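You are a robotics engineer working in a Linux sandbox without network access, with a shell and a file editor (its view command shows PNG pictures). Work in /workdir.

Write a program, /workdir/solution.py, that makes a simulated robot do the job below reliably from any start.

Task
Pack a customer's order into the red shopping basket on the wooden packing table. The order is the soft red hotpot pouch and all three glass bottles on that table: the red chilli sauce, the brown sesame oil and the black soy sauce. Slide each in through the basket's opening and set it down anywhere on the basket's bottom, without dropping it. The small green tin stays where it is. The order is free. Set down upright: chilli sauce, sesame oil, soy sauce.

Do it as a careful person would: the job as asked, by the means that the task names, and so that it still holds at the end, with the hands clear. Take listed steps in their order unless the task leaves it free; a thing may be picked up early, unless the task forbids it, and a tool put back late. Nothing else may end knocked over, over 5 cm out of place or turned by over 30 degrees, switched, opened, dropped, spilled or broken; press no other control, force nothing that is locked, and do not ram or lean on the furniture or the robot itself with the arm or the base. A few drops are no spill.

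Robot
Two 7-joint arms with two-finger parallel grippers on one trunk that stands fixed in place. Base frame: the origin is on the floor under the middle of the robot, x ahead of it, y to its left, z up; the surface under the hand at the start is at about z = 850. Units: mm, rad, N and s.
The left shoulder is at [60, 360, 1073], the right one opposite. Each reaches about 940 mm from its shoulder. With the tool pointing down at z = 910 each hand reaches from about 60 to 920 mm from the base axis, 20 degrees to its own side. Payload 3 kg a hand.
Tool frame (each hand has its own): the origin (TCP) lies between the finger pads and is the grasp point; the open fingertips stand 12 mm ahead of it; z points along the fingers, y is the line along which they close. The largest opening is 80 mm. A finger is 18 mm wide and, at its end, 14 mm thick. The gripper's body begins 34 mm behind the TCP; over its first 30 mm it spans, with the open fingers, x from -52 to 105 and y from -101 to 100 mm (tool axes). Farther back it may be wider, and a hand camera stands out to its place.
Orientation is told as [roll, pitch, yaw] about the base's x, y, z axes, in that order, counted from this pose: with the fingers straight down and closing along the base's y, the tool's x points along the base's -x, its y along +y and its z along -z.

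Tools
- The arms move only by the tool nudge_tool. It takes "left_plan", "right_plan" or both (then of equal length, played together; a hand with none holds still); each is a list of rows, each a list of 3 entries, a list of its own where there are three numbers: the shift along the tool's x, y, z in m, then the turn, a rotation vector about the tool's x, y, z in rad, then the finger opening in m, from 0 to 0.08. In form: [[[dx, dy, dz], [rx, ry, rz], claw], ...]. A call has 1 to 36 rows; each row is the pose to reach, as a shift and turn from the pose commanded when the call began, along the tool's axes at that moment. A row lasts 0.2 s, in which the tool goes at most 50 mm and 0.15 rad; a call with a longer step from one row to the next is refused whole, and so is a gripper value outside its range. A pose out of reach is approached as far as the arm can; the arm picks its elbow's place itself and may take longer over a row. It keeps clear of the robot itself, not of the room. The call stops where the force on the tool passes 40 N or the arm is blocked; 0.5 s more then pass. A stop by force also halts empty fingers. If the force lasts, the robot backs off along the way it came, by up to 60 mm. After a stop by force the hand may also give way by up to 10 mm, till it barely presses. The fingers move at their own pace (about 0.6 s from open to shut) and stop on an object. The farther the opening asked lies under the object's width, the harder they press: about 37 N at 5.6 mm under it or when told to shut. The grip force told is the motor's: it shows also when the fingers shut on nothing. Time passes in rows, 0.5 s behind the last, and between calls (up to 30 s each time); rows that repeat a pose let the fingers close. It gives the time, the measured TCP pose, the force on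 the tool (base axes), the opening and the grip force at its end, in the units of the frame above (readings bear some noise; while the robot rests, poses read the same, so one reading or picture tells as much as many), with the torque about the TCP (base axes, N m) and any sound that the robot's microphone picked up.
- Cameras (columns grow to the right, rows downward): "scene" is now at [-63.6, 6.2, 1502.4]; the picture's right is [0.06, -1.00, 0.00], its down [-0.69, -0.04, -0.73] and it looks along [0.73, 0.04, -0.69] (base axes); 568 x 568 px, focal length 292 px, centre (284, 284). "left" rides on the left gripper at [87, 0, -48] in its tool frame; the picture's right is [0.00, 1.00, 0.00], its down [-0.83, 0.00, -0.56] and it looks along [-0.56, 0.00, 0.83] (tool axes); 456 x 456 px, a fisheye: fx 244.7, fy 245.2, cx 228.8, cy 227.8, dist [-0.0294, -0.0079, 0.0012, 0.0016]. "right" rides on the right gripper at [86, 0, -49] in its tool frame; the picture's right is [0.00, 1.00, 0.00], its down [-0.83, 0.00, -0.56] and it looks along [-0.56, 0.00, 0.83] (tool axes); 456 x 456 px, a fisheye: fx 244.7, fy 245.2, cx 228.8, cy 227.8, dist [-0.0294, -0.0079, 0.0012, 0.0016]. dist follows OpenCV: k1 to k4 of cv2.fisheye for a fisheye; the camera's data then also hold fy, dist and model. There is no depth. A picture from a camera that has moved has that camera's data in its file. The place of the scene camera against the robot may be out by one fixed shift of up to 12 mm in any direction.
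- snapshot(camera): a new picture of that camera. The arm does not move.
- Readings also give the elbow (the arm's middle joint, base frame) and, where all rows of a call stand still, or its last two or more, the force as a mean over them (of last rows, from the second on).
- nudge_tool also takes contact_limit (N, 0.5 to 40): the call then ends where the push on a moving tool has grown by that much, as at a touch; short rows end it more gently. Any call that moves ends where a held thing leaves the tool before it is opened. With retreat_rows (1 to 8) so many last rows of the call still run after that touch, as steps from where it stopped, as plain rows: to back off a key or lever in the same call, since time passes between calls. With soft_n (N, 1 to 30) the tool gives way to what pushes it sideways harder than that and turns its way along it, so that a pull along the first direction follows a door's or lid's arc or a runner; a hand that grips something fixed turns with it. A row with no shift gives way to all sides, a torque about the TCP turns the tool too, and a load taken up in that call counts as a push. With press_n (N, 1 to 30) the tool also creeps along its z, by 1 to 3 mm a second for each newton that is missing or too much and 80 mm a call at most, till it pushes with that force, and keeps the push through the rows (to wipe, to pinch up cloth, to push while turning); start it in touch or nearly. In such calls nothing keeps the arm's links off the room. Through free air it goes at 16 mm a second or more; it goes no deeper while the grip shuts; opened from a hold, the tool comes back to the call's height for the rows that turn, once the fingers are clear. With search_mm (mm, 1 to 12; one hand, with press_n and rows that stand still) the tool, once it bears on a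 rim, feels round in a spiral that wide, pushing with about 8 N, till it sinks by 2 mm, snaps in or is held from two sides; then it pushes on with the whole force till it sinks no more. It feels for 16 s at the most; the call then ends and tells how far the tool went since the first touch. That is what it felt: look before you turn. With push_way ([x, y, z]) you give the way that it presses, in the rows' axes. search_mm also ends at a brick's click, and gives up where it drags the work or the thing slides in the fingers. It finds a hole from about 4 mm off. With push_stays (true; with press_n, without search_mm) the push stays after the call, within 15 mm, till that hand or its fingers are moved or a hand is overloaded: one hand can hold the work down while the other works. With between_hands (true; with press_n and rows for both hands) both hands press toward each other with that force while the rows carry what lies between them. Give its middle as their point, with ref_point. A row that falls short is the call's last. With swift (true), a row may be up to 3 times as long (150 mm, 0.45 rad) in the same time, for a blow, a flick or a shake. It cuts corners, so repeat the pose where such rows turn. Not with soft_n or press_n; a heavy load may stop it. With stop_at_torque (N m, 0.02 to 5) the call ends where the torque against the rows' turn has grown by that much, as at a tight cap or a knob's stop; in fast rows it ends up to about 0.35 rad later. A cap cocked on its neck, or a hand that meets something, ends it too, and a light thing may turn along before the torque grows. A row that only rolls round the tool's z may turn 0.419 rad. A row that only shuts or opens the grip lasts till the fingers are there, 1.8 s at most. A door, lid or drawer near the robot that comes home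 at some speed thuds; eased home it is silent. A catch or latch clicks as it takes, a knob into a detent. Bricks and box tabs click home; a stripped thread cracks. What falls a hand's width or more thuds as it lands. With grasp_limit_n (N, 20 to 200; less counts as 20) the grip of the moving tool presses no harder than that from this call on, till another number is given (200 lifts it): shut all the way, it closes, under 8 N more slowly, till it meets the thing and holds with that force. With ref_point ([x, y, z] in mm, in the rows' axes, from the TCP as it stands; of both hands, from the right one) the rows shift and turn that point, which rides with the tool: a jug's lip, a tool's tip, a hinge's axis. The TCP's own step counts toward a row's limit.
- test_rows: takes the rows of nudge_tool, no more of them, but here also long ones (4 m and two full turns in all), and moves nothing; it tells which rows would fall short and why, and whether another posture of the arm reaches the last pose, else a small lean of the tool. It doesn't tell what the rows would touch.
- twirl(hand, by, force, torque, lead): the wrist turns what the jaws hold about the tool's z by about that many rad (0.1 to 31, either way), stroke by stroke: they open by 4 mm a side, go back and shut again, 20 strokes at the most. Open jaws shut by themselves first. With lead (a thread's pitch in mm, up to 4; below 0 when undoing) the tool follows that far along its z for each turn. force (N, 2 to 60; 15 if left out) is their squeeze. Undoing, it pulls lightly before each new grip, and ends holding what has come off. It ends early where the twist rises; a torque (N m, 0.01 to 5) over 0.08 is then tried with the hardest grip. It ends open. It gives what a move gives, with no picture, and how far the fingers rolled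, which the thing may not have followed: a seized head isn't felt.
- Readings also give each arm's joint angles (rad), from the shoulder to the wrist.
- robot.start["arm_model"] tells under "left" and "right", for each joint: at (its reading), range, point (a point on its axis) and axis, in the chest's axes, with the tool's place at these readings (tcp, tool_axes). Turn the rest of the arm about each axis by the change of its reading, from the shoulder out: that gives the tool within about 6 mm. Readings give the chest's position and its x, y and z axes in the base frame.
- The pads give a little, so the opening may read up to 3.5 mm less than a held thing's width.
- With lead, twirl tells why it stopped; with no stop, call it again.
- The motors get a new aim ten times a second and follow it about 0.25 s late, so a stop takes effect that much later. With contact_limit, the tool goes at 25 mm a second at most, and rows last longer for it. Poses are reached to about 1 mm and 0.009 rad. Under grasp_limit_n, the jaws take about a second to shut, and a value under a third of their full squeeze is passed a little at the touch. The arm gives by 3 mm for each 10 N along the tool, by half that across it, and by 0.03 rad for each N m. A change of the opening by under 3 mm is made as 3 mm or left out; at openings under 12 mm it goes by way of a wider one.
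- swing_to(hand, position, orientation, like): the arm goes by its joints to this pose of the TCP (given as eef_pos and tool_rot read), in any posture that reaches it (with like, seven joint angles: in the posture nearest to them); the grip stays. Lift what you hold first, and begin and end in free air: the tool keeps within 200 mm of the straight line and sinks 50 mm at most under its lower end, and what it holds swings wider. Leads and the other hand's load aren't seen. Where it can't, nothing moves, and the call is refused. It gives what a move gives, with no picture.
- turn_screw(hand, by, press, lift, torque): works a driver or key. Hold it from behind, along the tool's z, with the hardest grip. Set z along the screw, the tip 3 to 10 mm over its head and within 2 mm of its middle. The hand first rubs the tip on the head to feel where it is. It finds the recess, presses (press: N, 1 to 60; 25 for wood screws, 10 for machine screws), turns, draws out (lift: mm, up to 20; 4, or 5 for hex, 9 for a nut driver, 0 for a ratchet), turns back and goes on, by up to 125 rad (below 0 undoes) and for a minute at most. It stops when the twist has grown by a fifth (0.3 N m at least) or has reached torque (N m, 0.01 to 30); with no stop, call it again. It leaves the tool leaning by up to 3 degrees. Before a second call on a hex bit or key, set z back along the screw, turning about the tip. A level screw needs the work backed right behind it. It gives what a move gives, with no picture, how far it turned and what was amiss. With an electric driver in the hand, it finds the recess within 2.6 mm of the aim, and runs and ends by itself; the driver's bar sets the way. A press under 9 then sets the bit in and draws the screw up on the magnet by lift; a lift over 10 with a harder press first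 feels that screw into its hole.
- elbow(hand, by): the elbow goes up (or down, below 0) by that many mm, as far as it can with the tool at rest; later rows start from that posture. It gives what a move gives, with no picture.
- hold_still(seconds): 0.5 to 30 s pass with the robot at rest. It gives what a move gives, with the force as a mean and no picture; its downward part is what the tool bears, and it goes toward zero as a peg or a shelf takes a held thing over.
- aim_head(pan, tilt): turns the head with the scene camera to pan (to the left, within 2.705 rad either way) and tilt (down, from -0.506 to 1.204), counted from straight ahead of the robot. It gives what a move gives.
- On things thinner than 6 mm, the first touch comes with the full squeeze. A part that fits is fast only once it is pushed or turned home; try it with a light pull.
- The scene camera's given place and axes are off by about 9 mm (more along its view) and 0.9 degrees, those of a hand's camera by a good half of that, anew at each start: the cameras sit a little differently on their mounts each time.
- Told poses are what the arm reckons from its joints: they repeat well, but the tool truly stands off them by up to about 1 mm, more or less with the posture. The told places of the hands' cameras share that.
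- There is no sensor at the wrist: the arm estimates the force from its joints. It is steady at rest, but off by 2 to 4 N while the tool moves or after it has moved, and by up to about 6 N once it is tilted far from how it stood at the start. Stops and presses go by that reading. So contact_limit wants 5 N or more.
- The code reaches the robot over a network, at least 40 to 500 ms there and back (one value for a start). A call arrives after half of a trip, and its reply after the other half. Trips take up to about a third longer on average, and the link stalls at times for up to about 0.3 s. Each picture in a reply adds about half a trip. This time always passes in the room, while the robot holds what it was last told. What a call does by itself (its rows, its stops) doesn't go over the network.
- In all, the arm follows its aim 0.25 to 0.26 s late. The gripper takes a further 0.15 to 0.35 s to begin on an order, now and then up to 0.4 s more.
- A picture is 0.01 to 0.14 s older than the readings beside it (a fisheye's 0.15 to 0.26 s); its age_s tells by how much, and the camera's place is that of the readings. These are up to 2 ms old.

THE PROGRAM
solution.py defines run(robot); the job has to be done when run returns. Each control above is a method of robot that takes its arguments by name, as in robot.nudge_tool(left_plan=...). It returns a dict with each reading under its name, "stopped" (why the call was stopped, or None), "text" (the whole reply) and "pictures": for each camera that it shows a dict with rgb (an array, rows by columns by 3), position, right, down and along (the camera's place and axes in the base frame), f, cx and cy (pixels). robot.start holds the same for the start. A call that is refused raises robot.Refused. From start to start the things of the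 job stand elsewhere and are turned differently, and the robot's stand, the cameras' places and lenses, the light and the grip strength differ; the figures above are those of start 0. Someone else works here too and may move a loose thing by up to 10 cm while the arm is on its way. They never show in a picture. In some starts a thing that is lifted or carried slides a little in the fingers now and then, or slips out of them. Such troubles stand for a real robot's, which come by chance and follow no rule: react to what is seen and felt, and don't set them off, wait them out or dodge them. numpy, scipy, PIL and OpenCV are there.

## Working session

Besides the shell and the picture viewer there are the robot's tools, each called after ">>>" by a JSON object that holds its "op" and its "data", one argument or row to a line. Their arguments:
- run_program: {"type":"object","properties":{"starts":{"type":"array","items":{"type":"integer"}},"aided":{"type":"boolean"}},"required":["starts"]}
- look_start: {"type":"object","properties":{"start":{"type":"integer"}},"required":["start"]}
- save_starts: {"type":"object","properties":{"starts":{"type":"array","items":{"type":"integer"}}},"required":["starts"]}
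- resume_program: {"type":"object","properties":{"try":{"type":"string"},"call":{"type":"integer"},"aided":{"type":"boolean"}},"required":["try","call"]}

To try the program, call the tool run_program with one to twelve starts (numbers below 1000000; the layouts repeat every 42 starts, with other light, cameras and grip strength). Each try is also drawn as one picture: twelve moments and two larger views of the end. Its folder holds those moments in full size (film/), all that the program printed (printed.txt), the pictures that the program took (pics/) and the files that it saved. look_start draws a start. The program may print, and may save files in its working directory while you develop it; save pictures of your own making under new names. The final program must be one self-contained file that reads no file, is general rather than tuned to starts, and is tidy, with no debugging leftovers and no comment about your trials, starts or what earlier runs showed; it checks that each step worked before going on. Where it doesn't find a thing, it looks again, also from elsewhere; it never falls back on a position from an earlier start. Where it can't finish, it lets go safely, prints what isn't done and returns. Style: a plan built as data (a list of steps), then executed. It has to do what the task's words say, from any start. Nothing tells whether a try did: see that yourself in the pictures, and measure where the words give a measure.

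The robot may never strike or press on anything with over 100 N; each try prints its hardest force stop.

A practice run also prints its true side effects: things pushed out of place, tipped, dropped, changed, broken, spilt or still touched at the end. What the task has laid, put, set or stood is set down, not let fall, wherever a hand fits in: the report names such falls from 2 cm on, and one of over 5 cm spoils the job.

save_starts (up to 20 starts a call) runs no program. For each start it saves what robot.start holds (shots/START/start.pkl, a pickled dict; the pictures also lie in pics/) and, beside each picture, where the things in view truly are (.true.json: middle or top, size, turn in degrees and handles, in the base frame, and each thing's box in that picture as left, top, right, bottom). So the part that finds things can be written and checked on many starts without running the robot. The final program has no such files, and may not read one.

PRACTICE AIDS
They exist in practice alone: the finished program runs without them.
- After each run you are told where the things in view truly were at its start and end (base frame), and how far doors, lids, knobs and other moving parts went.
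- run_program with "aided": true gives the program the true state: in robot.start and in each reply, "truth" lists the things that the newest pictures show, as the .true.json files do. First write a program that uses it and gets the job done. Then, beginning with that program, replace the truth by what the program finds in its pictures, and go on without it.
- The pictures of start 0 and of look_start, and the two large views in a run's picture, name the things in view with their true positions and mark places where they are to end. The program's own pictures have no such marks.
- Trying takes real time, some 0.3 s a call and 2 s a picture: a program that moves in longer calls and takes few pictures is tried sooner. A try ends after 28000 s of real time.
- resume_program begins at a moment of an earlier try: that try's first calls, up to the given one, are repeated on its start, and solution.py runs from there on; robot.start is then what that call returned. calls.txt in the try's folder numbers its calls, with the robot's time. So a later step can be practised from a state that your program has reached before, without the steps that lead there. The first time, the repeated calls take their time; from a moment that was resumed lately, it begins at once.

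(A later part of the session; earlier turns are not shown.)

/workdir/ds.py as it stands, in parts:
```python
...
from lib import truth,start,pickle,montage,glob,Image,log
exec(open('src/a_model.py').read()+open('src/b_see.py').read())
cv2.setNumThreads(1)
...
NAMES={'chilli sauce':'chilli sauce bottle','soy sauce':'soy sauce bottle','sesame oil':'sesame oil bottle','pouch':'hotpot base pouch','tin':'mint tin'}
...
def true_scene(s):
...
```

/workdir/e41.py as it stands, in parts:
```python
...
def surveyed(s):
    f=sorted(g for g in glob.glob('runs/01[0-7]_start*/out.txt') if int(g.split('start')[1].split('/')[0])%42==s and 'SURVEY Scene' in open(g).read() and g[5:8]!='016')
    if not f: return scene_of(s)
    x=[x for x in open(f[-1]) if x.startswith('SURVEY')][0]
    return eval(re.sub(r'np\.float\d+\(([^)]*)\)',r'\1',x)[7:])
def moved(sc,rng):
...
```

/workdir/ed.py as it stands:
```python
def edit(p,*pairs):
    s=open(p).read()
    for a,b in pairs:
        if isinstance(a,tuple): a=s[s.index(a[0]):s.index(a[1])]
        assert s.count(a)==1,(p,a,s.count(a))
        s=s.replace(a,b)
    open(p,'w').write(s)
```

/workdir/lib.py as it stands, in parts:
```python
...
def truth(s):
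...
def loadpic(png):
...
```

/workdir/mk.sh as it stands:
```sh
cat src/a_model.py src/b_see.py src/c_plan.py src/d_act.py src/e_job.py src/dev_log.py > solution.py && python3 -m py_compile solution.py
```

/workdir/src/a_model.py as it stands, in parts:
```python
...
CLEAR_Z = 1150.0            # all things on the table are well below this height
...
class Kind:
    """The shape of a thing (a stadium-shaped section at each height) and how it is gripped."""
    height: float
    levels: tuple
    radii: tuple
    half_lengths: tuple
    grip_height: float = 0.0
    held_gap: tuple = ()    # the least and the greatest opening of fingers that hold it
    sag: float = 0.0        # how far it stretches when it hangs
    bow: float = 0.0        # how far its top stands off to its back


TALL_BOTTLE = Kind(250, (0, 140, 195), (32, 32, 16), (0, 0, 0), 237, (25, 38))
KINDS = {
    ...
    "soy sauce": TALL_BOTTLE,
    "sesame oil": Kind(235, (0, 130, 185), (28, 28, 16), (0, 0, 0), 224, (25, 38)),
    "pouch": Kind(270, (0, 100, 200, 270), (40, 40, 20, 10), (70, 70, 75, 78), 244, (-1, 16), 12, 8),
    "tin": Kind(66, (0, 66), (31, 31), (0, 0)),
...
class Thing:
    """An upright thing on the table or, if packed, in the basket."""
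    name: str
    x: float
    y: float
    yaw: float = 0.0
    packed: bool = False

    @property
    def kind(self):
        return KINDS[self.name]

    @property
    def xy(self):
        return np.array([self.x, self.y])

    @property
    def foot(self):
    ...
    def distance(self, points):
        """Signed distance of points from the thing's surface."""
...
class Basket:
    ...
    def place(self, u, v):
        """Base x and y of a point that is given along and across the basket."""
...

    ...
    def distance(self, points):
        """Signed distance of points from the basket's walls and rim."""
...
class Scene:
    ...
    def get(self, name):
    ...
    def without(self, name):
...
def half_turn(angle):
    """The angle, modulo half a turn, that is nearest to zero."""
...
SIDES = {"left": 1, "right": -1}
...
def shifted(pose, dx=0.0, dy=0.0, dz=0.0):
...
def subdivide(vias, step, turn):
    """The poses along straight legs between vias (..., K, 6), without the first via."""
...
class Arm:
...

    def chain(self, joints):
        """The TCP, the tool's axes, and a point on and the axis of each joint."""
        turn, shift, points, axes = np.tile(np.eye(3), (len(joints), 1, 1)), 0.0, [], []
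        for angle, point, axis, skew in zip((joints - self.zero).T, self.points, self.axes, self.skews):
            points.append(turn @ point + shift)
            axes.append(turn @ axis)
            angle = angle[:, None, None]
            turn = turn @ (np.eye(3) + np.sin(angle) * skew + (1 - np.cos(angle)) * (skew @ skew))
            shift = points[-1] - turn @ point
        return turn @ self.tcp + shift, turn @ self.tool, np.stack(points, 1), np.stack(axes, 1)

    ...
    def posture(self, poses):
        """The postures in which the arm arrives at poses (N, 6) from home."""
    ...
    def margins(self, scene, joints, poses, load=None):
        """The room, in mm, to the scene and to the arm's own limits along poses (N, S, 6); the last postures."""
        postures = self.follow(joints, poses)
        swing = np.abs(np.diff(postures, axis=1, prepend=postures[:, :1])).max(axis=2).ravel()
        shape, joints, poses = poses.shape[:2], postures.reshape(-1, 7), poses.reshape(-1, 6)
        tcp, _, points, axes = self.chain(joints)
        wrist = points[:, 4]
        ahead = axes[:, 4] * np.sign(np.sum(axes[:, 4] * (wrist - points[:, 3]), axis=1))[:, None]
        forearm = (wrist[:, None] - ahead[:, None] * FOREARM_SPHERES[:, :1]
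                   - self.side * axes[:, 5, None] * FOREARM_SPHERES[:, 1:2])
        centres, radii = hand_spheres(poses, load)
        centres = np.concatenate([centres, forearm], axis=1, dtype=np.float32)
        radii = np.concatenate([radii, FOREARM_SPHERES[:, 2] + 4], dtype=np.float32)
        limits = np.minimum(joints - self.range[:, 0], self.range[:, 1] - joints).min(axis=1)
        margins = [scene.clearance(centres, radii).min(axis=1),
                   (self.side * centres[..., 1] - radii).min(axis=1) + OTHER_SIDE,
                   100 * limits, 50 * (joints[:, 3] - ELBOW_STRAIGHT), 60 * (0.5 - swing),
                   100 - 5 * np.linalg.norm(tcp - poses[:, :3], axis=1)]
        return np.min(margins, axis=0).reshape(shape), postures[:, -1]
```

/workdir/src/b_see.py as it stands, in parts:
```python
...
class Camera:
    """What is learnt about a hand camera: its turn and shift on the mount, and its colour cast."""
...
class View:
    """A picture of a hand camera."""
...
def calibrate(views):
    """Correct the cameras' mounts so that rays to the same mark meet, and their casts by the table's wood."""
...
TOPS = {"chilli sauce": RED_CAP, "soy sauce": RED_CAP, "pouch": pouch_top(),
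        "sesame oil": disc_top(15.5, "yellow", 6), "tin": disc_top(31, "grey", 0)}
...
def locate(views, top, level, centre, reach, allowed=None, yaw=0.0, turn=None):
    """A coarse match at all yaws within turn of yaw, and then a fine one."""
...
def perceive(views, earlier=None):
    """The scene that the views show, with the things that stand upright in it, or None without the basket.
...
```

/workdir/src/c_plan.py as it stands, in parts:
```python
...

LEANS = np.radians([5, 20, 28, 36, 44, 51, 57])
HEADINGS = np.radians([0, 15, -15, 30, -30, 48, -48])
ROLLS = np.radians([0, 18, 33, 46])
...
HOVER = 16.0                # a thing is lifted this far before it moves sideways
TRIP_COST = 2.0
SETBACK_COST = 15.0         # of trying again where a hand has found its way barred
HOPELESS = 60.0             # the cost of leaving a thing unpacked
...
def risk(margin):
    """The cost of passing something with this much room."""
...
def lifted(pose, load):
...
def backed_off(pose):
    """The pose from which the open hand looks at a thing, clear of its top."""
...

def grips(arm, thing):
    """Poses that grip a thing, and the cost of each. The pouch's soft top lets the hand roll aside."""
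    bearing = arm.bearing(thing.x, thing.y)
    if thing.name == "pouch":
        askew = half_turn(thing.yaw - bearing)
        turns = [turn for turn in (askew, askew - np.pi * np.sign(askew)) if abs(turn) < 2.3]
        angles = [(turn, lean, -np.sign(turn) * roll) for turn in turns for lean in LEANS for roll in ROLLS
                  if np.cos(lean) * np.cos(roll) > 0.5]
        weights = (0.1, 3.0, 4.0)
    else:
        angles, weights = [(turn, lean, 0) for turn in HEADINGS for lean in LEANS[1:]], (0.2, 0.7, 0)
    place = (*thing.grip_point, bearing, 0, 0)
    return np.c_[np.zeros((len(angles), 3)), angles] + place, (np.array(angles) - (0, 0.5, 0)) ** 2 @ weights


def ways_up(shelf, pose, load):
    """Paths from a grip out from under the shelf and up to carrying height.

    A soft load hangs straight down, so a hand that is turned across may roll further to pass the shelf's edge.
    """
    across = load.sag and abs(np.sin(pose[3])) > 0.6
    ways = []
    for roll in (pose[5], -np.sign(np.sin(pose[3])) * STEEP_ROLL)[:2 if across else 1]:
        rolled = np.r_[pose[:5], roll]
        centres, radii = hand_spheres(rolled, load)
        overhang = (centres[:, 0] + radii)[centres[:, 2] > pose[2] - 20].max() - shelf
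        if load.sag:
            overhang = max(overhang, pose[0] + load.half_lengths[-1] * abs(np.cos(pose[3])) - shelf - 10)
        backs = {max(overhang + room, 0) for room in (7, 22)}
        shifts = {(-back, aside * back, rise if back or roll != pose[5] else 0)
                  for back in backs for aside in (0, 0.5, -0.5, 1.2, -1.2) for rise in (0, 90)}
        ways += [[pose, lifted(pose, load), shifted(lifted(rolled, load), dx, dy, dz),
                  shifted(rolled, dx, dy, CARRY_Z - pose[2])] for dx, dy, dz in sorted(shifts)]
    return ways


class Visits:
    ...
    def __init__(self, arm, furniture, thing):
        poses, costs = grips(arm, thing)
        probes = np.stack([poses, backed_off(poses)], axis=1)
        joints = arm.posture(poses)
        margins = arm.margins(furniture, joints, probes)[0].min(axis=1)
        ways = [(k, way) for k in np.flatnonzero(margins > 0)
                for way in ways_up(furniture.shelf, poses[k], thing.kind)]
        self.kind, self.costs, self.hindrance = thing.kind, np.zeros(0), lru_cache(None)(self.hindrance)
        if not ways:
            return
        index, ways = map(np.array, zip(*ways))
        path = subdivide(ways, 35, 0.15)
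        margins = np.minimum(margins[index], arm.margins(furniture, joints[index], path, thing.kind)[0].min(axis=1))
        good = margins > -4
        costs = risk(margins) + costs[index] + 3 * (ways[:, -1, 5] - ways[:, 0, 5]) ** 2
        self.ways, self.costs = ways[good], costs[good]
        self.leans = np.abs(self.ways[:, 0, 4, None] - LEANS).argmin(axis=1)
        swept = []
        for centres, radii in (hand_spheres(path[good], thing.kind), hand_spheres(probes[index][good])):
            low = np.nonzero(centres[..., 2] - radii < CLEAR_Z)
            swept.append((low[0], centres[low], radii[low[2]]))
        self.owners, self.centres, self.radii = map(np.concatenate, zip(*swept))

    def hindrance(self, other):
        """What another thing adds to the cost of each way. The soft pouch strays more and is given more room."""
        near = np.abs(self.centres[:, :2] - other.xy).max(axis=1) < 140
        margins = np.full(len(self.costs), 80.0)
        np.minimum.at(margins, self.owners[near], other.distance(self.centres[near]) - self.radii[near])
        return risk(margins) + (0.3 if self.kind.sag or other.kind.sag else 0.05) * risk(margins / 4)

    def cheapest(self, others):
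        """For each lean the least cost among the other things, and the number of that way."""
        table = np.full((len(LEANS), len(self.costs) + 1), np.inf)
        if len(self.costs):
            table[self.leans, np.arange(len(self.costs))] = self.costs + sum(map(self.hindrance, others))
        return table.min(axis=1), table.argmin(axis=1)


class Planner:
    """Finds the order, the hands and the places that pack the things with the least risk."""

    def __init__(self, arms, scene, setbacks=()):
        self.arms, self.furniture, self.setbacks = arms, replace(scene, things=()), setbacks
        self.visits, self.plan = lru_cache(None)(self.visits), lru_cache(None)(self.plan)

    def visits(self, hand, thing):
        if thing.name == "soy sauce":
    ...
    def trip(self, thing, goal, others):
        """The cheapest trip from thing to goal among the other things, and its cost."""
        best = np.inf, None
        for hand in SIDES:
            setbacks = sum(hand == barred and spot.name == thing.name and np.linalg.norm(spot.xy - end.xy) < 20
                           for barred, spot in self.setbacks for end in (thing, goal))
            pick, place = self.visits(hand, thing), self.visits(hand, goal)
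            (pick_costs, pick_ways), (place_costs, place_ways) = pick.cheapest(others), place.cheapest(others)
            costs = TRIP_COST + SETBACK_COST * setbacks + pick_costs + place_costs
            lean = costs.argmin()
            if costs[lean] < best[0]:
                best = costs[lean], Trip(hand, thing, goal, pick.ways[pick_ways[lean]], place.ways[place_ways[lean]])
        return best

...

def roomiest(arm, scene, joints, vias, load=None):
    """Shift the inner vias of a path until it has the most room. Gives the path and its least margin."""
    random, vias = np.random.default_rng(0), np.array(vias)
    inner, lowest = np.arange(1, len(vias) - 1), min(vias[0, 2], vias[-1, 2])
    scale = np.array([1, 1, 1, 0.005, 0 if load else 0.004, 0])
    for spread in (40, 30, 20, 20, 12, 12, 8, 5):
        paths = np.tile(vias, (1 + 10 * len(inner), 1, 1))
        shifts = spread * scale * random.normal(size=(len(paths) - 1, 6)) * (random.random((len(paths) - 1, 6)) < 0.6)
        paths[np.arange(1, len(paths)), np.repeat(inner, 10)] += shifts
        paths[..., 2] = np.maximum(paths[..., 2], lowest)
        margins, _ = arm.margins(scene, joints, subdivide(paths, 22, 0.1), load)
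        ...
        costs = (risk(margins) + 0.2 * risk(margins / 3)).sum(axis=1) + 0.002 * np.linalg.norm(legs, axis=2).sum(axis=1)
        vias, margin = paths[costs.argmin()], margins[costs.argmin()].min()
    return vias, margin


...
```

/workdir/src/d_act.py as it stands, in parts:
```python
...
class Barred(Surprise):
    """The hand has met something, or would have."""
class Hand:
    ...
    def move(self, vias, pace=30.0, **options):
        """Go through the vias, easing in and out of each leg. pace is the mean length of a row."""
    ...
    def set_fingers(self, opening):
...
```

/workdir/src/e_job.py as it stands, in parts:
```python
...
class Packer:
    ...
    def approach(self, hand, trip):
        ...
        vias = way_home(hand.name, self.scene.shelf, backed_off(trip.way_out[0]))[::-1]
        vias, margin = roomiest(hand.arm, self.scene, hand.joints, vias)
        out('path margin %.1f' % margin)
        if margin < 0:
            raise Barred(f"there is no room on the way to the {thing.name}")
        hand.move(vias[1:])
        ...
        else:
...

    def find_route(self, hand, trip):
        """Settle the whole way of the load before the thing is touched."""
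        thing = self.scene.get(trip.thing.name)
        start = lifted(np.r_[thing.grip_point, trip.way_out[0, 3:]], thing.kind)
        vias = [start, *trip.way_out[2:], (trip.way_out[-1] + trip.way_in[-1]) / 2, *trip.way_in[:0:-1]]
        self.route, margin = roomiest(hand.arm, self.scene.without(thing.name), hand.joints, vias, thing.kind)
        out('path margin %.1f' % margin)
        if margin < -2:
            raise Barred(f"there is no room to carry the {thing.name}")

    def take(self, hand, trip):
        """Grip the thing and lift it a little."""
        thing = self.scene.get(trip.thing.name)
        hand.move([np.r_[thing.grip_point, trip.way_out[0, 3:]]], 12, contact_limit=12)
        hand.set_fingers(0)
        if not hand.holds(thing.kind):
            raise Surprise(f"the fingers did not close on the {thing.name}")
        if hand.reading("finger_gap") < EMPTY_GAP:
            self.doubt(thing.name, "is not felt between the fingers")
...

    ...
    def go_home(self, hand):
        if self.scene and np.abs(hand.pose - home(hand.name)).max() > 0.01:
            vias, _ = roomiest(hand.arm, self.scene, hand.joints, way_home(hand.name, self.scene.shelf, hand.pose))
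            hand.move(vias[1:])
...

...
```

```bash
cd /workdir; cp -r src src_v1; python3 - <<'EOF'
from ed import edit
edit('src/a_model.py',
 ('''    held_gap: tuple = ()    # the least and the greatest opening of fingers that hold it
''','''    held_gap: tuple = ()    # the least and the greatest opening of fingers that hold it
    short: float = 0.0      # how far short of its middle a stretched arm may grip it
'''),
 ('237, (25, 38))','237, (25, 38), 5)'),('224, (25, 38))','224, (25, 38), 5)'),('244, (-1, 16), 12, 8)','244, (-1, 16), 25, 12, 8)'),
 ('''    def chain(self, joints):''','''    def distance(self, point):
        return np.linalg.norm(point - self.points[0])

    def chain(self, joints):'''),
 ('''        """The room, in mm, to the scene and to the arm's own limits along poses (N, S, 6); the last postures."""
''','''        """The room (N, S) to the scene and to the arm's own limits along poses (N, S, 6), and the spheres swept."""
'''),
 ('return np.min(margins, axis=0).reshape(shape), postures[:, -1]','return np.min(margins, axis=0).reshape(shape), (centres.reshape(shape + (-1, 3)), radii)'))
edit('src/c_plan.py',
 ('LEANS = np.radians([5, 20, 28, 36, 44, 51, 57])','LEANS = np.radians([5, 20, 28, 36, 44, 51, 57, 63])'),
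 ('''TRIP_COST = 2.0
''','''FAR = 890.0                 # a thing this far from the shoulder calls for a stretched arm
TRIP_COST = 2.0
SHORT_COST = 1.0            # of gripping a thing short of its middle
'''),
 ('''    @property
    def outcome(self):''','''    def grip(self, seen):
        """The pose that grips the thing where it has last been seen."""
        return shifted(self.way_out[0], *(seen.grip_point - self.thing.grip_point))

    @property
    def outcome(self):'''),
 (('def grips(arm, thing):','def ways_up('),'''def grips(arm, thing):
    """Poses that grip a thing, the cost of each, and how far short of its middle they grip it.

    The pouch's soft top lets the hand roll aside.
    """
    bearing = arm.bearing(thing.x, thing.y)
    if thing.name == "pouch":
        askew = half_turn(thing.yaw - bearing)
        turns = [turn for turn in (askew, askew - np.pi * np.sign(askew)) if abs(turn) < 2.3]
        angles = [(turn, lean, -np.sign(turn) * roll) for turn in turns for lean in LEANS for roll in ROLLS
                  if np.cos(lean) * np.cos(roll) > 0.5]
        weights = (0.1, 3.0, 4.0)
    else:
        angles, weights = [(turn, lean, 0) for turn in HEADINGS for lean in LEANS[1:]], (0.2, 0.7, 0)
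    far = not thing.packed and arm.distance(thing.grip_point) > FAR
    shorts = np.repeat((0, thing.kind.short)[:2 if far else 1], len(angles))
    angles = np.resize(angles, (len(shorts), 3))
    poses = np.c_[np.zeros_like(angles), angles] + (*thing.grip_point, bearing, 0, 0)
    poses[:, :2] -= shorts[:, None] * np.c_[np.cos(poses[:, 3]), np.sin(poses[:, 3])]
    return poses, (angles - (0, 0.5, 0)) ** 2 @ weights + SHORT_COST * (shorts > 0), shorts


'''),
 (('        poses, costs = grips(arm, thing)','    def hindrance('),'''        poses, costs, shorts = grips(arm, thing)
        joints = arm.posture(poses)
        margins, (open_hand, open_radii) = arm.margins(furniture, joints, np.stack([poses, backed_off(poses)], axis=1))
        margins = margins.min(axis=1)
        ways = [(k, way) for k in np.flatnonzero(margins > 0)
                for way in ways_up(furniture.shelf, poses[k], thing.kind)]
        self.kind, self.costs, self.hindrance = thing.kind, np.zeros(0), lru_cache(None)(self.hindrance)
        if not ways:
            return
        index, ways = map(np.array, zip(*ways))
        loaded, (full_hand, full_radii) = arm.margins(furniture, joints[index], subdivide(ways, 35, 0.15), thing.kind)
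        margins = np.minimum(margins[index], loaded.min(axis=1))
        good = margins > -4
        costs = risk(margins) + costs[index] + 3 * (ways[:, -1, 5] - ways[:, 0, 5]) ** 2
        self.ways, self.costs, self.short = ways[good], costs[good], shorts[index][good] > 0
        self.leans = np.abs(self.ways[:, 0, 4, None] - LEANS).argmin(axis=1)
        swept = []
        for centres, radii in ((full_hand[good], full_radii), (open_hand[index][good], open_radii)):
            low = np.nonzero(centres[..., 2] - radii < CLEAR_Z)
            swept.append((low[0], centres[low], radii[low[2]]))
        self.owners, self.centres, self.radii = map(np.concatenate, zip(*swept))

'''),
 ('''        near = np.abs(self.centres[:, :2] - other.xy).max(axis=1) < 140
''','''        near = np.abs(self.centres[:, :2] - other.xy).max(axis=1) < 160
'''),
 (('    def cheapest(self, others):','class Planner:'),'''    def cheapest(self, others, centred):
        """For each lean the least cost among the other things, and the number of that way."""
        table = np.full((len(LEANS), len(self.costs) + 1), np.inf)
        if len(self.costs):
            costs = self.costs + sum(map(self.hindrance, others))
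            table[self.leans, np.arange(len(costs))] = np.where(self.short & centred, np.inf, costs)
        return table.min(axis=1), table.argmin(axis=1)


'''),
 ('''        """The cheapest trip from thing to goal among the other things, and its cost."""
''','''        """The cheapest trip from thing to goal among the other things, and its cost.

        A thing that goes into the basket has to be gripped at its middle.
        """
'''),
 ('''            (pick_costs, pick_ways), (place_costs, place_ways) = pick.cheapest(others), place.cheapest(others)
''','''            pick_costs, pick_ways = pick.cheapest(others, centred=goal.packed)
            place_costs, place_ways = place.cheapest(others, centred=True)
'''),
 ('''def roomiest(arm''','''def room_along(arm, scene, joints, vias, load=None):
    """The least margin on a path."""
    return arm.margins(scene, joints, subdivide(np.array([vias]), 22, 0.1), load)[0].min()


def roomiest(arm'''),
 ('''until it has the most room. Gives the path and its least margin."""''','''until it has the most room."""'''),
 ('''        vias, margin = paths[costs.argmin()], margins[costs.argmin()].min()
    return vias, margin
''','''        vias = paths[costs.argmin()]
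    return vias
'''))
edit('src/e_job.py',
 ('''        vias, margin = roomiest(hand.arm, self.scene, hand.joints, vias)
        out('path margin %.1f' % margin)
        if margin < 0:
''','''        vias = roomiest(hand.arm, self.scene, hand.joints, vias)
        out('path margin %.1f' % room_along(hand.arm, self.scene, hand.joints, vias))
        if room_along(hand.arm, self.scene, hand.joints, vias) < 0:
'''),
 (('    def find_route(','        hand.set_fingers(0)'),'''    def find_route(self, hand, trip):
        """Settle the whole way of the load before the thing is touched."""
        thing, others = self.scene.get(trip.thing.name), self.scene.without(trip.thing.name)
        middle = (trip.way_out[-1] + trip.way_in[-1]) / 2
        vias = [lifted(trip.grip(thing), thing.kind), *trip.way_out[2:], middle, *trip.way_in[:0:-1]]
        self.route = roomiest(hand.arm, others, hand.joints, vias, thing.kind)
        out('path margin %.1f' % room_along(hand.arm, others, hand.joints, [*self.route, trip.way_in[0]], thing.kind))
        if room_along(hand.arm, others, hand.joints, [*self.route, trip.way_in[0]], thing.kind) < -2:
            raise Barred(f"there is no room to carry the {thing.name}")

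    def take(self, hand, trip):
        """Grip the thing and lift it a little."""
        thing, others = self.scene.get(trip.thing.name), self.scene.without(trip.thing.name)
        out('path margin g%.1f' % room_along(hand.arm, others, hand.joints, [hand.pose, trip.grip(thing)]))
        if room_along(hand.arm, others, hand.joints, [hand.pose, trip.grip(thing)]) < -2:
            raise Barred(f"there is no room to grip the {thing.name}")
        hand.move([trip.grip(thing)], 12, contact_limit=12)
'''),
 ('vias, _ = roomiest(hand.arm','vias = roomiest(hand.arm'))
EOF
sh mk.sh; cat > e43.py <<'EOF'
from ds import *
from lib import loadpic
import re
out={}
for s in list(range(42))[int(sys.argv[1])::2]:
    f=sorted(g for g in glob.glob('runs/0[12][0-9]_start*/out.txt') if int(g.split('start')[1].split('/')[0])%42==s and g[5:8] not in('016','018') and 'SURVEY Scene' in open(g).read())
    if f:
        sc=eval(re.sub(r'np\.float\d+\(([^)]*)\)',r'\1',[x for x in open(f[-1]) if x.startswith('SURVEY')][0])[7:])
    elif s>=30:
        C={h:Camera() for h in SIDES}; V=[View(C[g[:-4].split('_')[-1]],loadpic(g)) for g in sorted(glob.glob(f'runs/019_start{s}/pics/*.png')) if '/000_' not in g][:16]
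        calibrate(V); sc=perceive(V); th=truth(s)
        print(s,sc.back,[int(np.linalg.norm(t.xy-th[NAMES[t.name]]['centre'][:2])) if NAMES[t.name] in th else None for t in sc.things],['%.2f'%locate(V,TOPS[t.name],850+t.kind.height,t.xy,4,yaw=t.yaw,turn=.03)[0] for t in sc.things],flush=True)
    else: sc=true_scene(s); print(s,'true scene')
    out[s]=re.sub(r'np\.float\d+\(([^)]*)\)',r'\1',repr(sc))
pickle.dump(out,open(f'scenes{sys.argv[1]}.pkl','wb'))
EOF
(python3 e43.py 0 > p0.txt 2>&1 & python3 e43.py 1 > p1.txt 2>&1; wait); cat p0.txt p1.txt | sort -n
```

```text
1 true scene
2 true scene
3 true scene
10 true scene
11 true scene
15 true scene
16 true scene
17 true scene
21 true scene
30 980.0 [0, 0, 1, 0, 0] ['0.78', '0.57', '0.62', '0.79', '0.57']
31 982.0 [2, 1, 0, 0, 2] ['0.75', '0.40', '0.64', '0.67', '0.65']
32 1032.0 [0, 4, 2, 1, 1] ['0.77', '0.63', '0.60', '0.69', '0.55']
33 1030.0 [0, 7, 1, 0, 3] ['0.80', '0.74', '0.63', '0.80', '0.40']
35 1030.0 [0, 1, 1, 1, 0] ['0.79', '0.62', '0.51', '0.73', '0.58']
36 1028.0 [3, 12, 2, 3, 1] ['0.77', '0.61', '0.64', '0.77', '0.52']
37 1032.0 [0, 17, 2, 1, 0] ['0.72', '0.50', '0.57', '0.73', '0.63']
39 1030.0 [0, 1, 3, 0, 0] ['0.73', '0.44', '0.49', '0.74', '0.62']
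40 1030.0 [0, 9, 1, 1, 1] ['0.78', '0.56', '0.63', '0.74', '0.53']
41 1080.0 [0, 2, 0, 0, None] ['0.78', '0.64', '0.70', '0.77', '0.58']
```

```bash
cd /workdir && ls && cat mk.sh final.sh && wc -l src/* && cat e41.py
```

```text
__pycache__
base.py
cal.pkl
cal7.pkl
d25.py
dbg.py
ds.py
e1.py
e10.py
e11.py
e12.py
e13.py
e14.py
e15.py
e16.py
e17.py
e18.py
e19.py
e2.py
e20.py
e21.py
e22.py
e23.py
e24.py
e25.py
e26.py
e27.py
e3.py
e30.py
e31.py
e32.py
e33.py
e34.py
e35.py
e36.py
e37.py
e38.py
e39.py
e4.py
e40.py
e41.py
e42.py
e43.py
e5.py
e6.py
e7.py
e8.py
e9.py
ed.py
fault_version.py
final.sh
final_v1.py
good_012.py
kin.py
lib.py
mean.pkl
mk.sh
p0.txt
p1.txt
pics
runs
scenes0.pkl
scenes1.pkl
shots
show.py
sm.py
so.py
solution.py
src
src_v1
start0
t1.py
t10.py
t2.py
t3.py
t4.py
t5.py
t6.py
t7.py
t8.py
t9.py
tp.py
ts.py
v
cat src/a_model.py src/b_see.py src/c_plan.py src/d_act.py src/e_job.py src/dev_log.py > solution.py && python3 -m py_compile solution.py
cat src/a_model.py src/b_see.py src/c_plan.py src/d_act.py src/e_job.py | grep -v '^ *out(' > solution.py && python3 -m py_compile solution.py
  334 src/a_model.py
  330 src/b_see.py
  101 src/b_see_old.py
  246 src/c_plan.py
  122 src/d_act.py
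   31 src/dev_fault.py
   18 src/dev_fault2.py
   31 src/dev_log.py
  248 src/e_job.py
   59 src/x_aided.py
   17 src/x_exp.py
 1537 total
from tp import *
import re,glob
def surveyed(s):
    f=sorted(g for g in glob.glob('runs/01[0-7]_start*/out.txt') if int(g.split('start')[1].split('/')[0])%42==s and 'SURVEY Scene' in open(g).read() and g[5:8]!='016')
    if not f: return scene_of(s)
    x=[x for x in open(f[-1]) if x.startswith('SURVEY')][0]
    return eval(re.sub(r'np\.float\d+\(([^)]*)\)',r'\1',x)[7:])
def moved(sc,rng):
    for _ in range(200):
        t=sc.things[rng.integers(5)]
        if t.name=='tin': continue
        a,d=rng.uniform(0,6.28),rng.uniform(40,100); m=replace(t,x=t.x+d*np.cos(a),y=t.y+d*np.sin(a))
        if sc.back-565<m.x<sc.back-(90 if t.name=='pouch' else 45) and all(gap(m,o)>8 for o in sc.without(t.name).things+(sc.basket,)): return sc.having(m),m
def simulate(sc):
    setbacks=[]; total=0; low=99
    for rounds in range(12):
        c,trips=Planner(arms,sc,setbacks).plan(sc)
        if not trips: break
        for t in trips:
            arm=arms[t.hand]; v=way_home(t.hand,sc.shelf,backed_off(t.way_out[0]))[::-1]; v,m=roomiest(arm,sc,arm.home_joints,v)
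            if m<0: setbacks.append((t.hand,t.thing)); break
            q=arm.follow(arm.home_joints,subdivide(v[None],22,.1))[0,-1]
            vias=[lifted(t.way_out[0],t.thing.kind),*t.way_out[2:],(t.way_out[-1]+t.way_in[-1])/2,*t.way_in[:0:-1]]
            r,m2=roomiest(arm,sc.without(t.thing.name),q,vias,t.thing.kind)
            if m2<-2: setbacks.append((t.hand,t.goal)); break
            sc=sc.having(t.goal); total+=1; low=min(low,m,m2)
        else:
            if not sc.waiting: break
    return 'trips %d low %.0f setbacks %d left %s'%(total,low,len(setbacks),[t.name for t in sc.waiting])
if __name__=='__main__':
    for k in range(int(sys.argv[1]),int(sys.argv[2]),2):
        s=k%30; sc,m=moved(surveyed(s),np.random.default_rng(k)); t0=time.time()
        print(k,m.name[:3],m.xy.round(),'back',sc.back,simulate(sc),'%.0fs'%(time.time()-t0),flush=True)
```

```bash
cd /workdir && sh mk.sh; wc solution.py; sed -n 1,420p solution.py
```

```text
 1311  7919 64379 solution.py
"""Pack the hotpot pouch and the three bottles into the shopping basket.

The hand cameras survey the table. From that picture of the scene a plan is built, a list of trips
that each carry one thing, and the trips are executed and checked one by one. Things are gripped at
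their tops with the hand leaning back, camera uppermost, so that the wrist passes under the shelf.

Units are mm and rad, in the base frame. A pose is [x, y, z, heading, lean, roll]: the fingers point
along the heading, leaning that far from straight down, and close horizontally unless they are rolled.
"""
import itertools
from collections import Counter
from dataclasses import dataclass, replace
from functools import lru_cache

import cv2
import numpy as np
from scipy import ndimage
from scipy.optimize import least_squares
from scipy.spatial.transform import Rotation

# ------------------------------------------------------------------ furniture and things

TABLE_Z = 850.0
TABLE_DEPTH = 600.0
SHELF_Z = 1355.0            # underside of the shelf over the table
SHELF_DEPTH = 260.0         # from the table's back edge to the shelf's front edge
FLOOR_Z = 854.0             # the basket's bottom, inside
RIM_Z = 1088.0              # top of the folded handles on the basket's rim
FLOOR_HALF = np.array([170.0, 104.0])
RIM_HALF = np.array([215.0, 150.0])
CLEAR_Z = 1150.0            # all things on the table are well below this height
CARRY_Z = 1372.0            # at this height of the hand a carried thing passes over all others


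@dataclass(frozen=True)
class Kind:
    """The shape of a thing (a stadium-shaped section at each height) and how it is gripped."""
    height: float
    levels: tuple
    radii: tuple
    half_lengths: tuple
    grip_height: float = 0.0
    held_gap: tuple = ()    # the least and the greatest opening of fingers that hold it
    short: float = 0.0      # how far short of its middle a stretched arm may grip it
    sag: float = 0.0        # how far it stretches when it hangs
    bow: float = 0.0        # how far its top stands off to its back


TALL_BOTTLE = Kind(250, (0, 140, 195), (32, 32, 16), (0, 0, 0), 237, (25, 38), 5)
KINDS = {
    "chilli sauce": TALL_BOTTLE,
    "soy sauce": TALL_BOTTLE,
    "sesame oil": Kind(235, (0, 130, 185), (28, 28, 16), (0, 0, 0), 224, (25, 38), 5),
    "pouch": Kind(270, (0, 100, 200, 270), (40, 40, 20, 10), (70, 70, 75, 78), 244, (-1, 16), 25, 12, 8),
    "tin": Kind(66, (0, 66), (31, 31), (0, 0)),
}
BOTTLES = ("chilli sauce", "soy sauce", "sesame oil")
ORDER = (*BOTTLES, "pouch")


@dataclass(frozen=True)
class Thing:
    """An upright thing on the table or, if packed, in the basket."""
    name: str
    x: float
    y: float
    yaw: float = 0.0
    packed: bool = False

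    @property
    def kind(self):
        return KINDS[self.name]

    @property
    def xy(self):
        return np.array([self.x, self.y])

    @property
    def foot(self):
        return FLOOR_Z if self.packed else TABLE_Z

    @property
    def grip_point(self):
        bow = 0.0 if self.packed else self.kind.bow
        back = np.array([-np.sin(self.yaw), np.cos(self.yaw)])
        return np.r_[self.xy + bow * back, self.foot + self.kind.grip_height]

    def distance(self, points):
        """Signed distance of points from the thing's surface."""
        kind = self.kind
        u, v = to_frame(points, self.x, self.y, self.yaw)
        height = points[..., 2] - self.foot
        radius = np.interp(height, kind.levels, kind.radii)
        u = np.maximum(np.abs(u) - np.maximum(np.interp(height, kind.levels, kind.half_lengths) - radius, 0), 0)
        return corner(np.sqrt(u * u + v * v) - radius, height - kind.height)


@dataclass(frozen=True)
class Basket:
    x: float
    y: float
    yaw: float

    def place(self, u, v):
        """Base x and y of a point that is given along and across the basket."""
        c, s = np.cos(self.yaw), np.sin(self.yaw)
        return self.x + c * u - s * v, self.y + s * u + c * v

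    def shift(self, thing, moved):
        """Where a thing in this basket stands once the basket has been moved."""
        turn = half_turn(moved.yaw - self.yaw)
        x, y = replace(moved, yaw=self.yaw + turn).place(*to_frame(thing.xy, self.x, self.y, self.yaw))
        return replace(thing, x=x, y=y, yaw=thing.yaw + turn)

    def outside(self, points, half, radius=35.0):
        """Signed distance, seen from above, from a rounded rectangle round the basket's middle."""
        u, v = to_frame(points, self.x, self.y, self.yaw)
        return corner(np.abs(u) - half[0] + radius, np.abs(v) - half[1] + radius) - radius

    def distance(self, points):
        """Signed distance of points from the basket's walls and rim."""
        z = points[..., 2]
        half_thickness = np.interp(z, (1040, 1060), (2, 7))
        flare = np.interp(z, (FLOOR_Z, 1080), (0, 32)) + half_thickness
        return corner(np.abs(self.outside(points, FLOOR_HALF) - flare) - half_thickness, z - RIM_Z)


@dataclass(frozen=True)
class Scene:
    back: float             # x of the table's back edge
    basket: Basket
    things: tuple

    @property
    def shelf(self):
        return self.back - SHELF_DEPTH

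    @property
    def waiting(self):
        return [thing for thing in self.things if thing.name in ORDER and not thing.packed]

    def get(self, name):
        return next((thing for thing in self.things if thing.name == name), None)

    def without(self, name):
        return replace(self, things=tuple(thing for thing in self.things if thing.name != name))

    def having(self, *things):
        named = {thing.name: thing for thing in self.things + things}
        return replace(self, things=tuple(named[name] for name in sorted(named)))

    def clearance(self, centres, radii):
        """The free space round each of the spheres."""
        x, y, z = centres[..., 0], centres[..., 1], centres[..., 2]
        bracket = np.maximum(0.87 * np.maximum(SHELF_Z - z, 0) - 0.5 * (x - self.shelf - 20), y + 290)
        bracket = np.maximum(bracket, self.shelf - x)
        free = np.minimum(np.minimum(corner(self.shelf - x, SHELF_Z - z), bracket), self.back + 10 - x)
        low = z - radii < CLEAR_Z
        if low.any():
            near = centres[low]
            distances = [body.distance(near) for body in self.things + (self.basket,)]
            free[low] = np.minimum(free[low], np.min(distances, axis=0))
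        return free - radii


def corner(a, b):
    """Signed distance from the quadrant a < 0, b < 0."""
    outer = np.sqrt(np.maximum(a, 0) ** 2 + np.maximum(b, 0) ** 2)
    return outer + np.minimum(np.maximum(a, b), 0)


def to_frame(points, x, y, yaw):
    c, s = float(np.cos(yaw)), float(np.sin(yaw))
    dx, dy = points[..., 0] - float(x), points[..., 1] - float(y)
    return c * dx + s * dy, c * dy - s * dx


def unit(vectors):
    vectors = np.asarray(vectors, float)
    return vectors / np.linalg.norm(vectors, axis=-1, keepdims=True)


def half_turn(angle):
    """The angle, modulo half a turn, that is nearest to zero."""
    return (angle + np.pi / 2) % np.pi - np.pi / 2


@lru_cache(None)
def body_spheres(kind):
    """Spheres (along, across, up, radius) that fill a thing, counted from where it is gripped."""
    spheres = []
    for height in np.arange(45, kind.grip_height - 20, 38):
        radius = np.interp(height, kind.levels, kind.radii)
        reach = max(np.interp(height, kind.levels, kind.half_lengths) - radius, 0)
        spheres += [(u, 0, height, radius) for u in np.unique(np.linspace(-reach, reach, 3))]
    across, along = kind.radii[0] - 10, max(kind.half_lengths[0], kind.radii[0]) - 10
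    spheres += [(along * np.cos(angle), across * np.sin(angle), 10, 10) for angle in np.arange(8) * np.pi / 4]
    return np.array(spheres) - (0, 0, kind.grip_height + kind.sag, 0)


# ------------------------------------------------------------------ the arms

SIDES = {"left": 1, "right": -1}
FINGERS_DOWN = np.diag([-1.0, 1.0, -1.0])       # tool axes at roll, pitch, yaw = 0
HOME_JOINTS = (-0.25, -0.54, 0.0, 2.0, 0.0, 1.17, -3.1)
ELBOW_STRAIGHT = 0.47       # joint 4 of a fully stretched arm
OTHER_SIDE = 370.0          # a hand keeps this side of the other one, which waits at home
OPENING = 58.0              # of the fingers on their way to a thing
EMPTY_GAP = 0.4             # fingers that shut on nothing read less

# (x, y, z, radius) in the tool frame: the gripper's body, the block under it, the camera, the wrist.
HAND_SPHERES = np.array(
    [(-9, y, -44, 11) for y in np.linspace(-91, 91, 13)]
    + [(9, y, -44, 11) for y in np.linspace(-91, 91, 5)]
    + [(0, y, -86, 32) for y in np.linspace(-72, 72, 5)]
    + [(-42, y, -54, 13) for y in (-6, 6)] + [(-36, 0, -76, 21), (88, 0, -66, 23), (55, 0, -75, 15)]
    + [(0, 0, z, 56) for z in (-130, -165, -200, -225, -250)])
# (back from the wrist along the forearm, towards the forearm's side plate, radius)
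FOREARM_SPHERES = np.array([(320, 0, 62), (260, 0, 62), (205, 20, 58), (150, 72, 42), (100, 86, 42),
                            (50, 88, 44), (0, 84, 54), (0, 40, 56), (0, -5, 56)])


def home(hand):
    return np.array([500.0, SIDES[hand] * 500.0, CARRY_Z, SIDES[hand] * 0.3, np.radians(30), 0.0])


def attitude(pose):
    """The tool's axes, as columns, at one pose or at an array of them."""
    (ch, cl, cr), (sh, sl, sr) = (np.moveaxis(wave(pose[..., 3:]), -1, 0) for wave in (np.cos, np.sin))
    entries = [ch * cl + sh * sr * sl, sh * cr, ch * sl - sh * sr * cl,
               sh * cl - ch * sr * sl, -ch * cr, sh * sl + ch * sr * cl,
               cr * sl, -sr, -cr * cl]
    return np.stack(entries, axis=-1).reshape(pose.shape[:-1] + (3, 3))


def shifted(pose, dx=0.0, dy=0.0, dz=0.0):
    return pose + (dx, dy, dz, 0, 0, 0)


def subdivide(vias, step, turn):
    """The poses along straight legs between vias (..., K, 6), without the first via."""
    poses = []
    for k in range(vias.shape[-2] - 1):
        first, leg = vias[..., k, :], vias[..., k + 1, :] - vias[..., k, :]
        count = max(np.linalg.norm(leg[..., :3], axis=-1).max() / step,
                    np.linalg.norm(leg[..., 3:], axis=-1).max() / turn)
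        count = max(int(np.ceil(count)), 1)
        poses += [first + leg * (i + 1) / count for i in range(count)]
    return np.stack(poses, axis=-2)


def hand_spheres(poses, load=None):
    """Centres (..., M, 3) and radii (M) of spheres that fill the hand and what it holds."""
    gap = 16 if load else OPENING / 2
    fingers = [(0, side * (gap + y), z, r) for side in (-1, 1) for y, z, r in ((7, 2, 11), (14, -20, 14))]
    hand = np.vstack([HAND_SPHERES, fingers])
    offsets, radii = hand[:, :3] @ attitude(poses).swapaxes(-1, -2), hand[:, 3]
    if load:
        body, upright = body_spheres(load), attitude(poses * (1, 1, 1, 1, 0, 0)) * (1, 1, -1)
        offsets = np.concatenate([offsets, body[:, :3] @ upright.swapaxes(-1, -2)], axis=-2)
        radii = np.r_[radii, body[:, 3]]
    return (poses[..., None, :3] + offsets).astype(np.float32), radii.astype(np.float32)


class Arm:
    """Kinematics and body of one arm. All methods work on batches of postures."""

    def __init__(self, hand, model, chest):
        self.hand, self.side = hand, SIDES[hand]
        self.zero, self.range = np.array(model["at"]), np.array(model["range"])
        self.points, self.axes = np.array(model["point"]) + chest, unit(model["axis"])
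        self.tcp = np.array(model["tcp"]) + chest
        self.tool = Rotation.from_matrix(np.transpose(model["tool_axes"])).as_matrix()
        self.skews = [np.cross(np.eye(3), axis) for axis in self.axes]
        self.home_joints = self.follow(HOME_JOINTS, np.tile(home(hand), (1, 12, 1)))[0, -1]

    def bearing(self, x, y):
        return np.arctan2(y - self.points[0, 1], x - self.points[0, 0])

    def distance(self, point):
        return np.linalg.norm(point - self.points[0])

    def chain(self, joints):
        """The TCP, the tool's axes, and a point on and the axis of each joint."""
        turn, shift, points, axes = np.tile(np.eye(3), (len(joints), 1, 1)), 0.0, [], []
        for angle, point, axis, skew in zip((joints - self.zero).T, self.points, self.axes, self.skews):
            points.append(turn @ point + shift)
            axes.append(turn @ axis)
            angle = angle[:, None, None]
            turn = turn @ (np.eye(3) + np.sin(angle) * skew + (1 - np.cos(angle)) * (skew @ skew))
            shift = points[-1] - turn @ point
        return turn @ self.tcp + shift, turn @ self.tool, np.stack(points, 1), np.stack(axes, 1)

    def advance(self, joints, poses):
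        """One step towards the poses by the least joint motion, which is how the robot moves."""
        tcp, tool, points, axes = self.chain(joints)
        jacobian = np.concatenate([np.cross(axes, tcp[:, None] - points) / 1000, axes], axis=2)
        error = np.concatenate([(poses[:, :3] - tcp) / 1000,
                                np.cross(tool, attitude(poses), axis=1).sum(axis=2) / 2], axis=1)
        normal = jacobian.transpose(0, 2, 1) @ jacobian + 1e-4 * np.eye(6)
        return joints + np.clip((jacobian @ np.linalg.solve(normal, error[..., None]))[..., 0], -0.5, 0.5)

    def follow(self, joints, poses):
        """The postures (N, S, 7) through which the arm follows poses (N, S, 6)."""
        joints, postures = np.broadcast_to(joints, (len(poses), 7)), []
        for k in range(poses.shape[1]):
            joints = self.advance(joints, poses[:, k])
            postures.append(joints)
        return np.stack(postures, axis=1)

    def posture(self, poses):
        """The postures in which the arm arrives at poses (N, 6) from home."""
        vias = np.stack([np.broadcast_to(home(self.hand), poses.shape), poses, poses, poses], axis=1)
        return self.follow(self.home_joints, subdivide(vias, 70, 0.2))[:, -1]

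    def margins(self, scene, joints, poses, load=None):
        """The room (N, S) to the scene and to the arm's own limits along poses (N, S, 6), and the spheres swept."""
        postures = self.follow(joints, poses)
        swing = np.abs(np.diff(postures, axis=1, prepend=postures[:, :1])).max(axis=2).ravel()
        shape, joints, poses = poses.shape[:2], postures.reshape(-1, 7), poses.reshape(-1, 6)
        tcp, _, points, axes = self.chain(joints)
        wrist = points[:, 4]
        ahead = axes[:, 4] * np.sign(np.sum(axes[:, 4] * (wrist - points[:, 3]), axis=1))[:, None]
        forearm = (wrist[:, None] - ahead[:, None] * FOREARM_SPHERES[:, :1]
                   - self.side * axes[:, 5, None] * FOREARM_SPHERES[:, 1:2])
        centres, radii = hand_spheres(poses, load)
        centres = np.concatenate([centres, forearm], axis=1, dtype=np.float32)
        radii = np.concatenate([radii, FOREARM_SPHERES[:, 2] + 4], dtype=np.float32)
        limits = np.minimum(joints - self.range[:, 0], self.range[:, 1] - joints).min(axis=1)
        margins = [scene.clearance(centres, radii).min(axis=1),
                   (self.side * centres[..., 1] - radii).min(axis=1) + OTHER_SIDE,
                   100 * limits, 50 * (joints[:, 3] - ELBOW_STRAIGHT), 60 * (0.5 - swing),
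                   100 - 5 * np.linalg.norm(tcp - poses[:, :3], axis=1)]
        return np.min(margins, axis=0).reshape(shape), (centres.reshape(shape + (-1, 3)), radii)


# ------------------------------------------------------------------ the hand cameras

CAMERA_SPREAD = np.array([0.007, 0.007, 0.007, 3.5, 3.5, 3.5])     # of a camera's turn and shift on its mount
WOOD = np.array([0.30, 0.44])       # log red/green and log green/blue of the table in neutral light


class Camera:
    """What is learnt about a hand camera: its turn and shift on the mount, and its colour cast."""

    def __init__(self):
        self.mount, self.cast = np.zeros(6), np.zeros(2)


class View:
    """A picture of a hand camera."""

    def __init__(self, camera, picture):
        self.camera, self.picture = camera, picture
        self.rgb = np.ascontiguousarray(picture["rgb"])
        self.focal = np.array([picture["f"], picture["fy"]])
        self.centre = np.array([picture["cx"], picture["cy"]])
        rows, columns = np.indices(self.rgb.shape[:2])
        aside, down = np.abs(columns - self.centre[0]), rows - self.centre[1]
        hand = (down > 162 - 0.0011 * aside ** 2) | ((down > 45) & (aside > 72) & (aside < 95 + 0.95 * down))
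        self.free = (~hand & (np.hypot(aside, down) < 240) & (np.maximum(aside, -down) < 221)).astype(np.uint8)

    def frame(self):
        """The camera's position, and its axes as columns."""
        axes, mount = np.transpose([self.picture[key] for key in ("right", "down", "along")]), self.camera.mount
        return self.picture["position"] + axes @ mount[3:], axes @ Rotation.from_rotvec(mount[:3]).as_matrix()

    def stretch(self, angle):
        return 1 + angle ** 2 * np.polyval(np.flip(self.picture["dist"]), angle ** 2)

    def pixels(self, points):
        position, axes = self.frame()
        local = (points - position) @ axes
        aside = np.hypot(local[..., 0], local[..., 1]) + 1e-9
        angle = np.minimum(np.arctan2(aside, local[..., 2]), 1.5)
        pixels = self.centre + self.focal * local[..., :2] * (angle * self.stretch(angle) / aside)[..., None]
        return pixels.astype(np.float32)

    def bearings(self, pixels):
        """The directions of pixels in the camera's own axes."""
        flat = (pixels - self.centre) / self.focal
        radius = angle = np.linalg.norm(flat, axis=-1, keepdims=True) + 1e-9
        for _ in range(5):
            angle = radius / self.stretch(angle)
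        return np.concatenate([flat * np.sin(angle) / radius, np.cos(angle)], axis=-1)

    def sample(self, points):
        """The colours at a sheet of points (rows, columns, 3), and where the picture shows the room at all."""
        pixels = self.pixels(points)
        return (cv2.remap(self.rgb, pixels, None, cv2.INTER_LINEAR, borderMode=cv2.BORDER_REPLICATE),
                cv2.remap(self.free, pixels, None, cv2.INTER_NEAREST))

    def tones(self, rgb):
        """Log red/green, log green/blue and log brightness, without the colour cast."""
        logs, cast = np.log(rgb + np.float32(8)), self.camera.cast.astype(np.float32)
        return (logs[..., 0] - logs[..., 1] - cast[0], logs[..., 1] - logs[..., 2] - cast[1],
                np.log(rgb.mean(axis=-1, dtype=np.float32) + 8))


def sheet(centre, reach, step, level):
    """A level grid of points that reaches that far along x and y to both sides of the centre."""
    x, y = (middle + step * np.arange(-count, count + 1)
            for middle, count in zip(centre, np.ceil(np.broadcast_to(reach, 2) / step)))
    return np.stack(np.broadcast_arrays(x[:, None], y, level), axis=-1)


def marks(view):
    """Bearings and descriptors of marks in the picture, as they look from straight above."""
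    position, _ = view.frame()
    points = sheet(position[:2] + (120, 0), 520, 2, position[2] - 520)
    rgb, free = view.sample(points)
    sift = cv2.SIFT_create(1500, contrastThreshold=0.015, enable_precise_upscale=True)
    found, descriptors = sift.detectAndCompute(cv2.createCLAHE(2.0, (6, 6)).apply(rgb[..., 1].copy()),
                                               cv2.erode(free, np.ones((9, 9))))
    places = points[0, 0] + [(2 * mark.pt[1], 2 * mark.pt[0], 0) for mark in found]
    return view.bearings(view.pixels(places)), descriptors


def calibrate(views):
    """Correct the cameras' mounts so that rays to the same mark meet, and their casts by the table's wood."""
```

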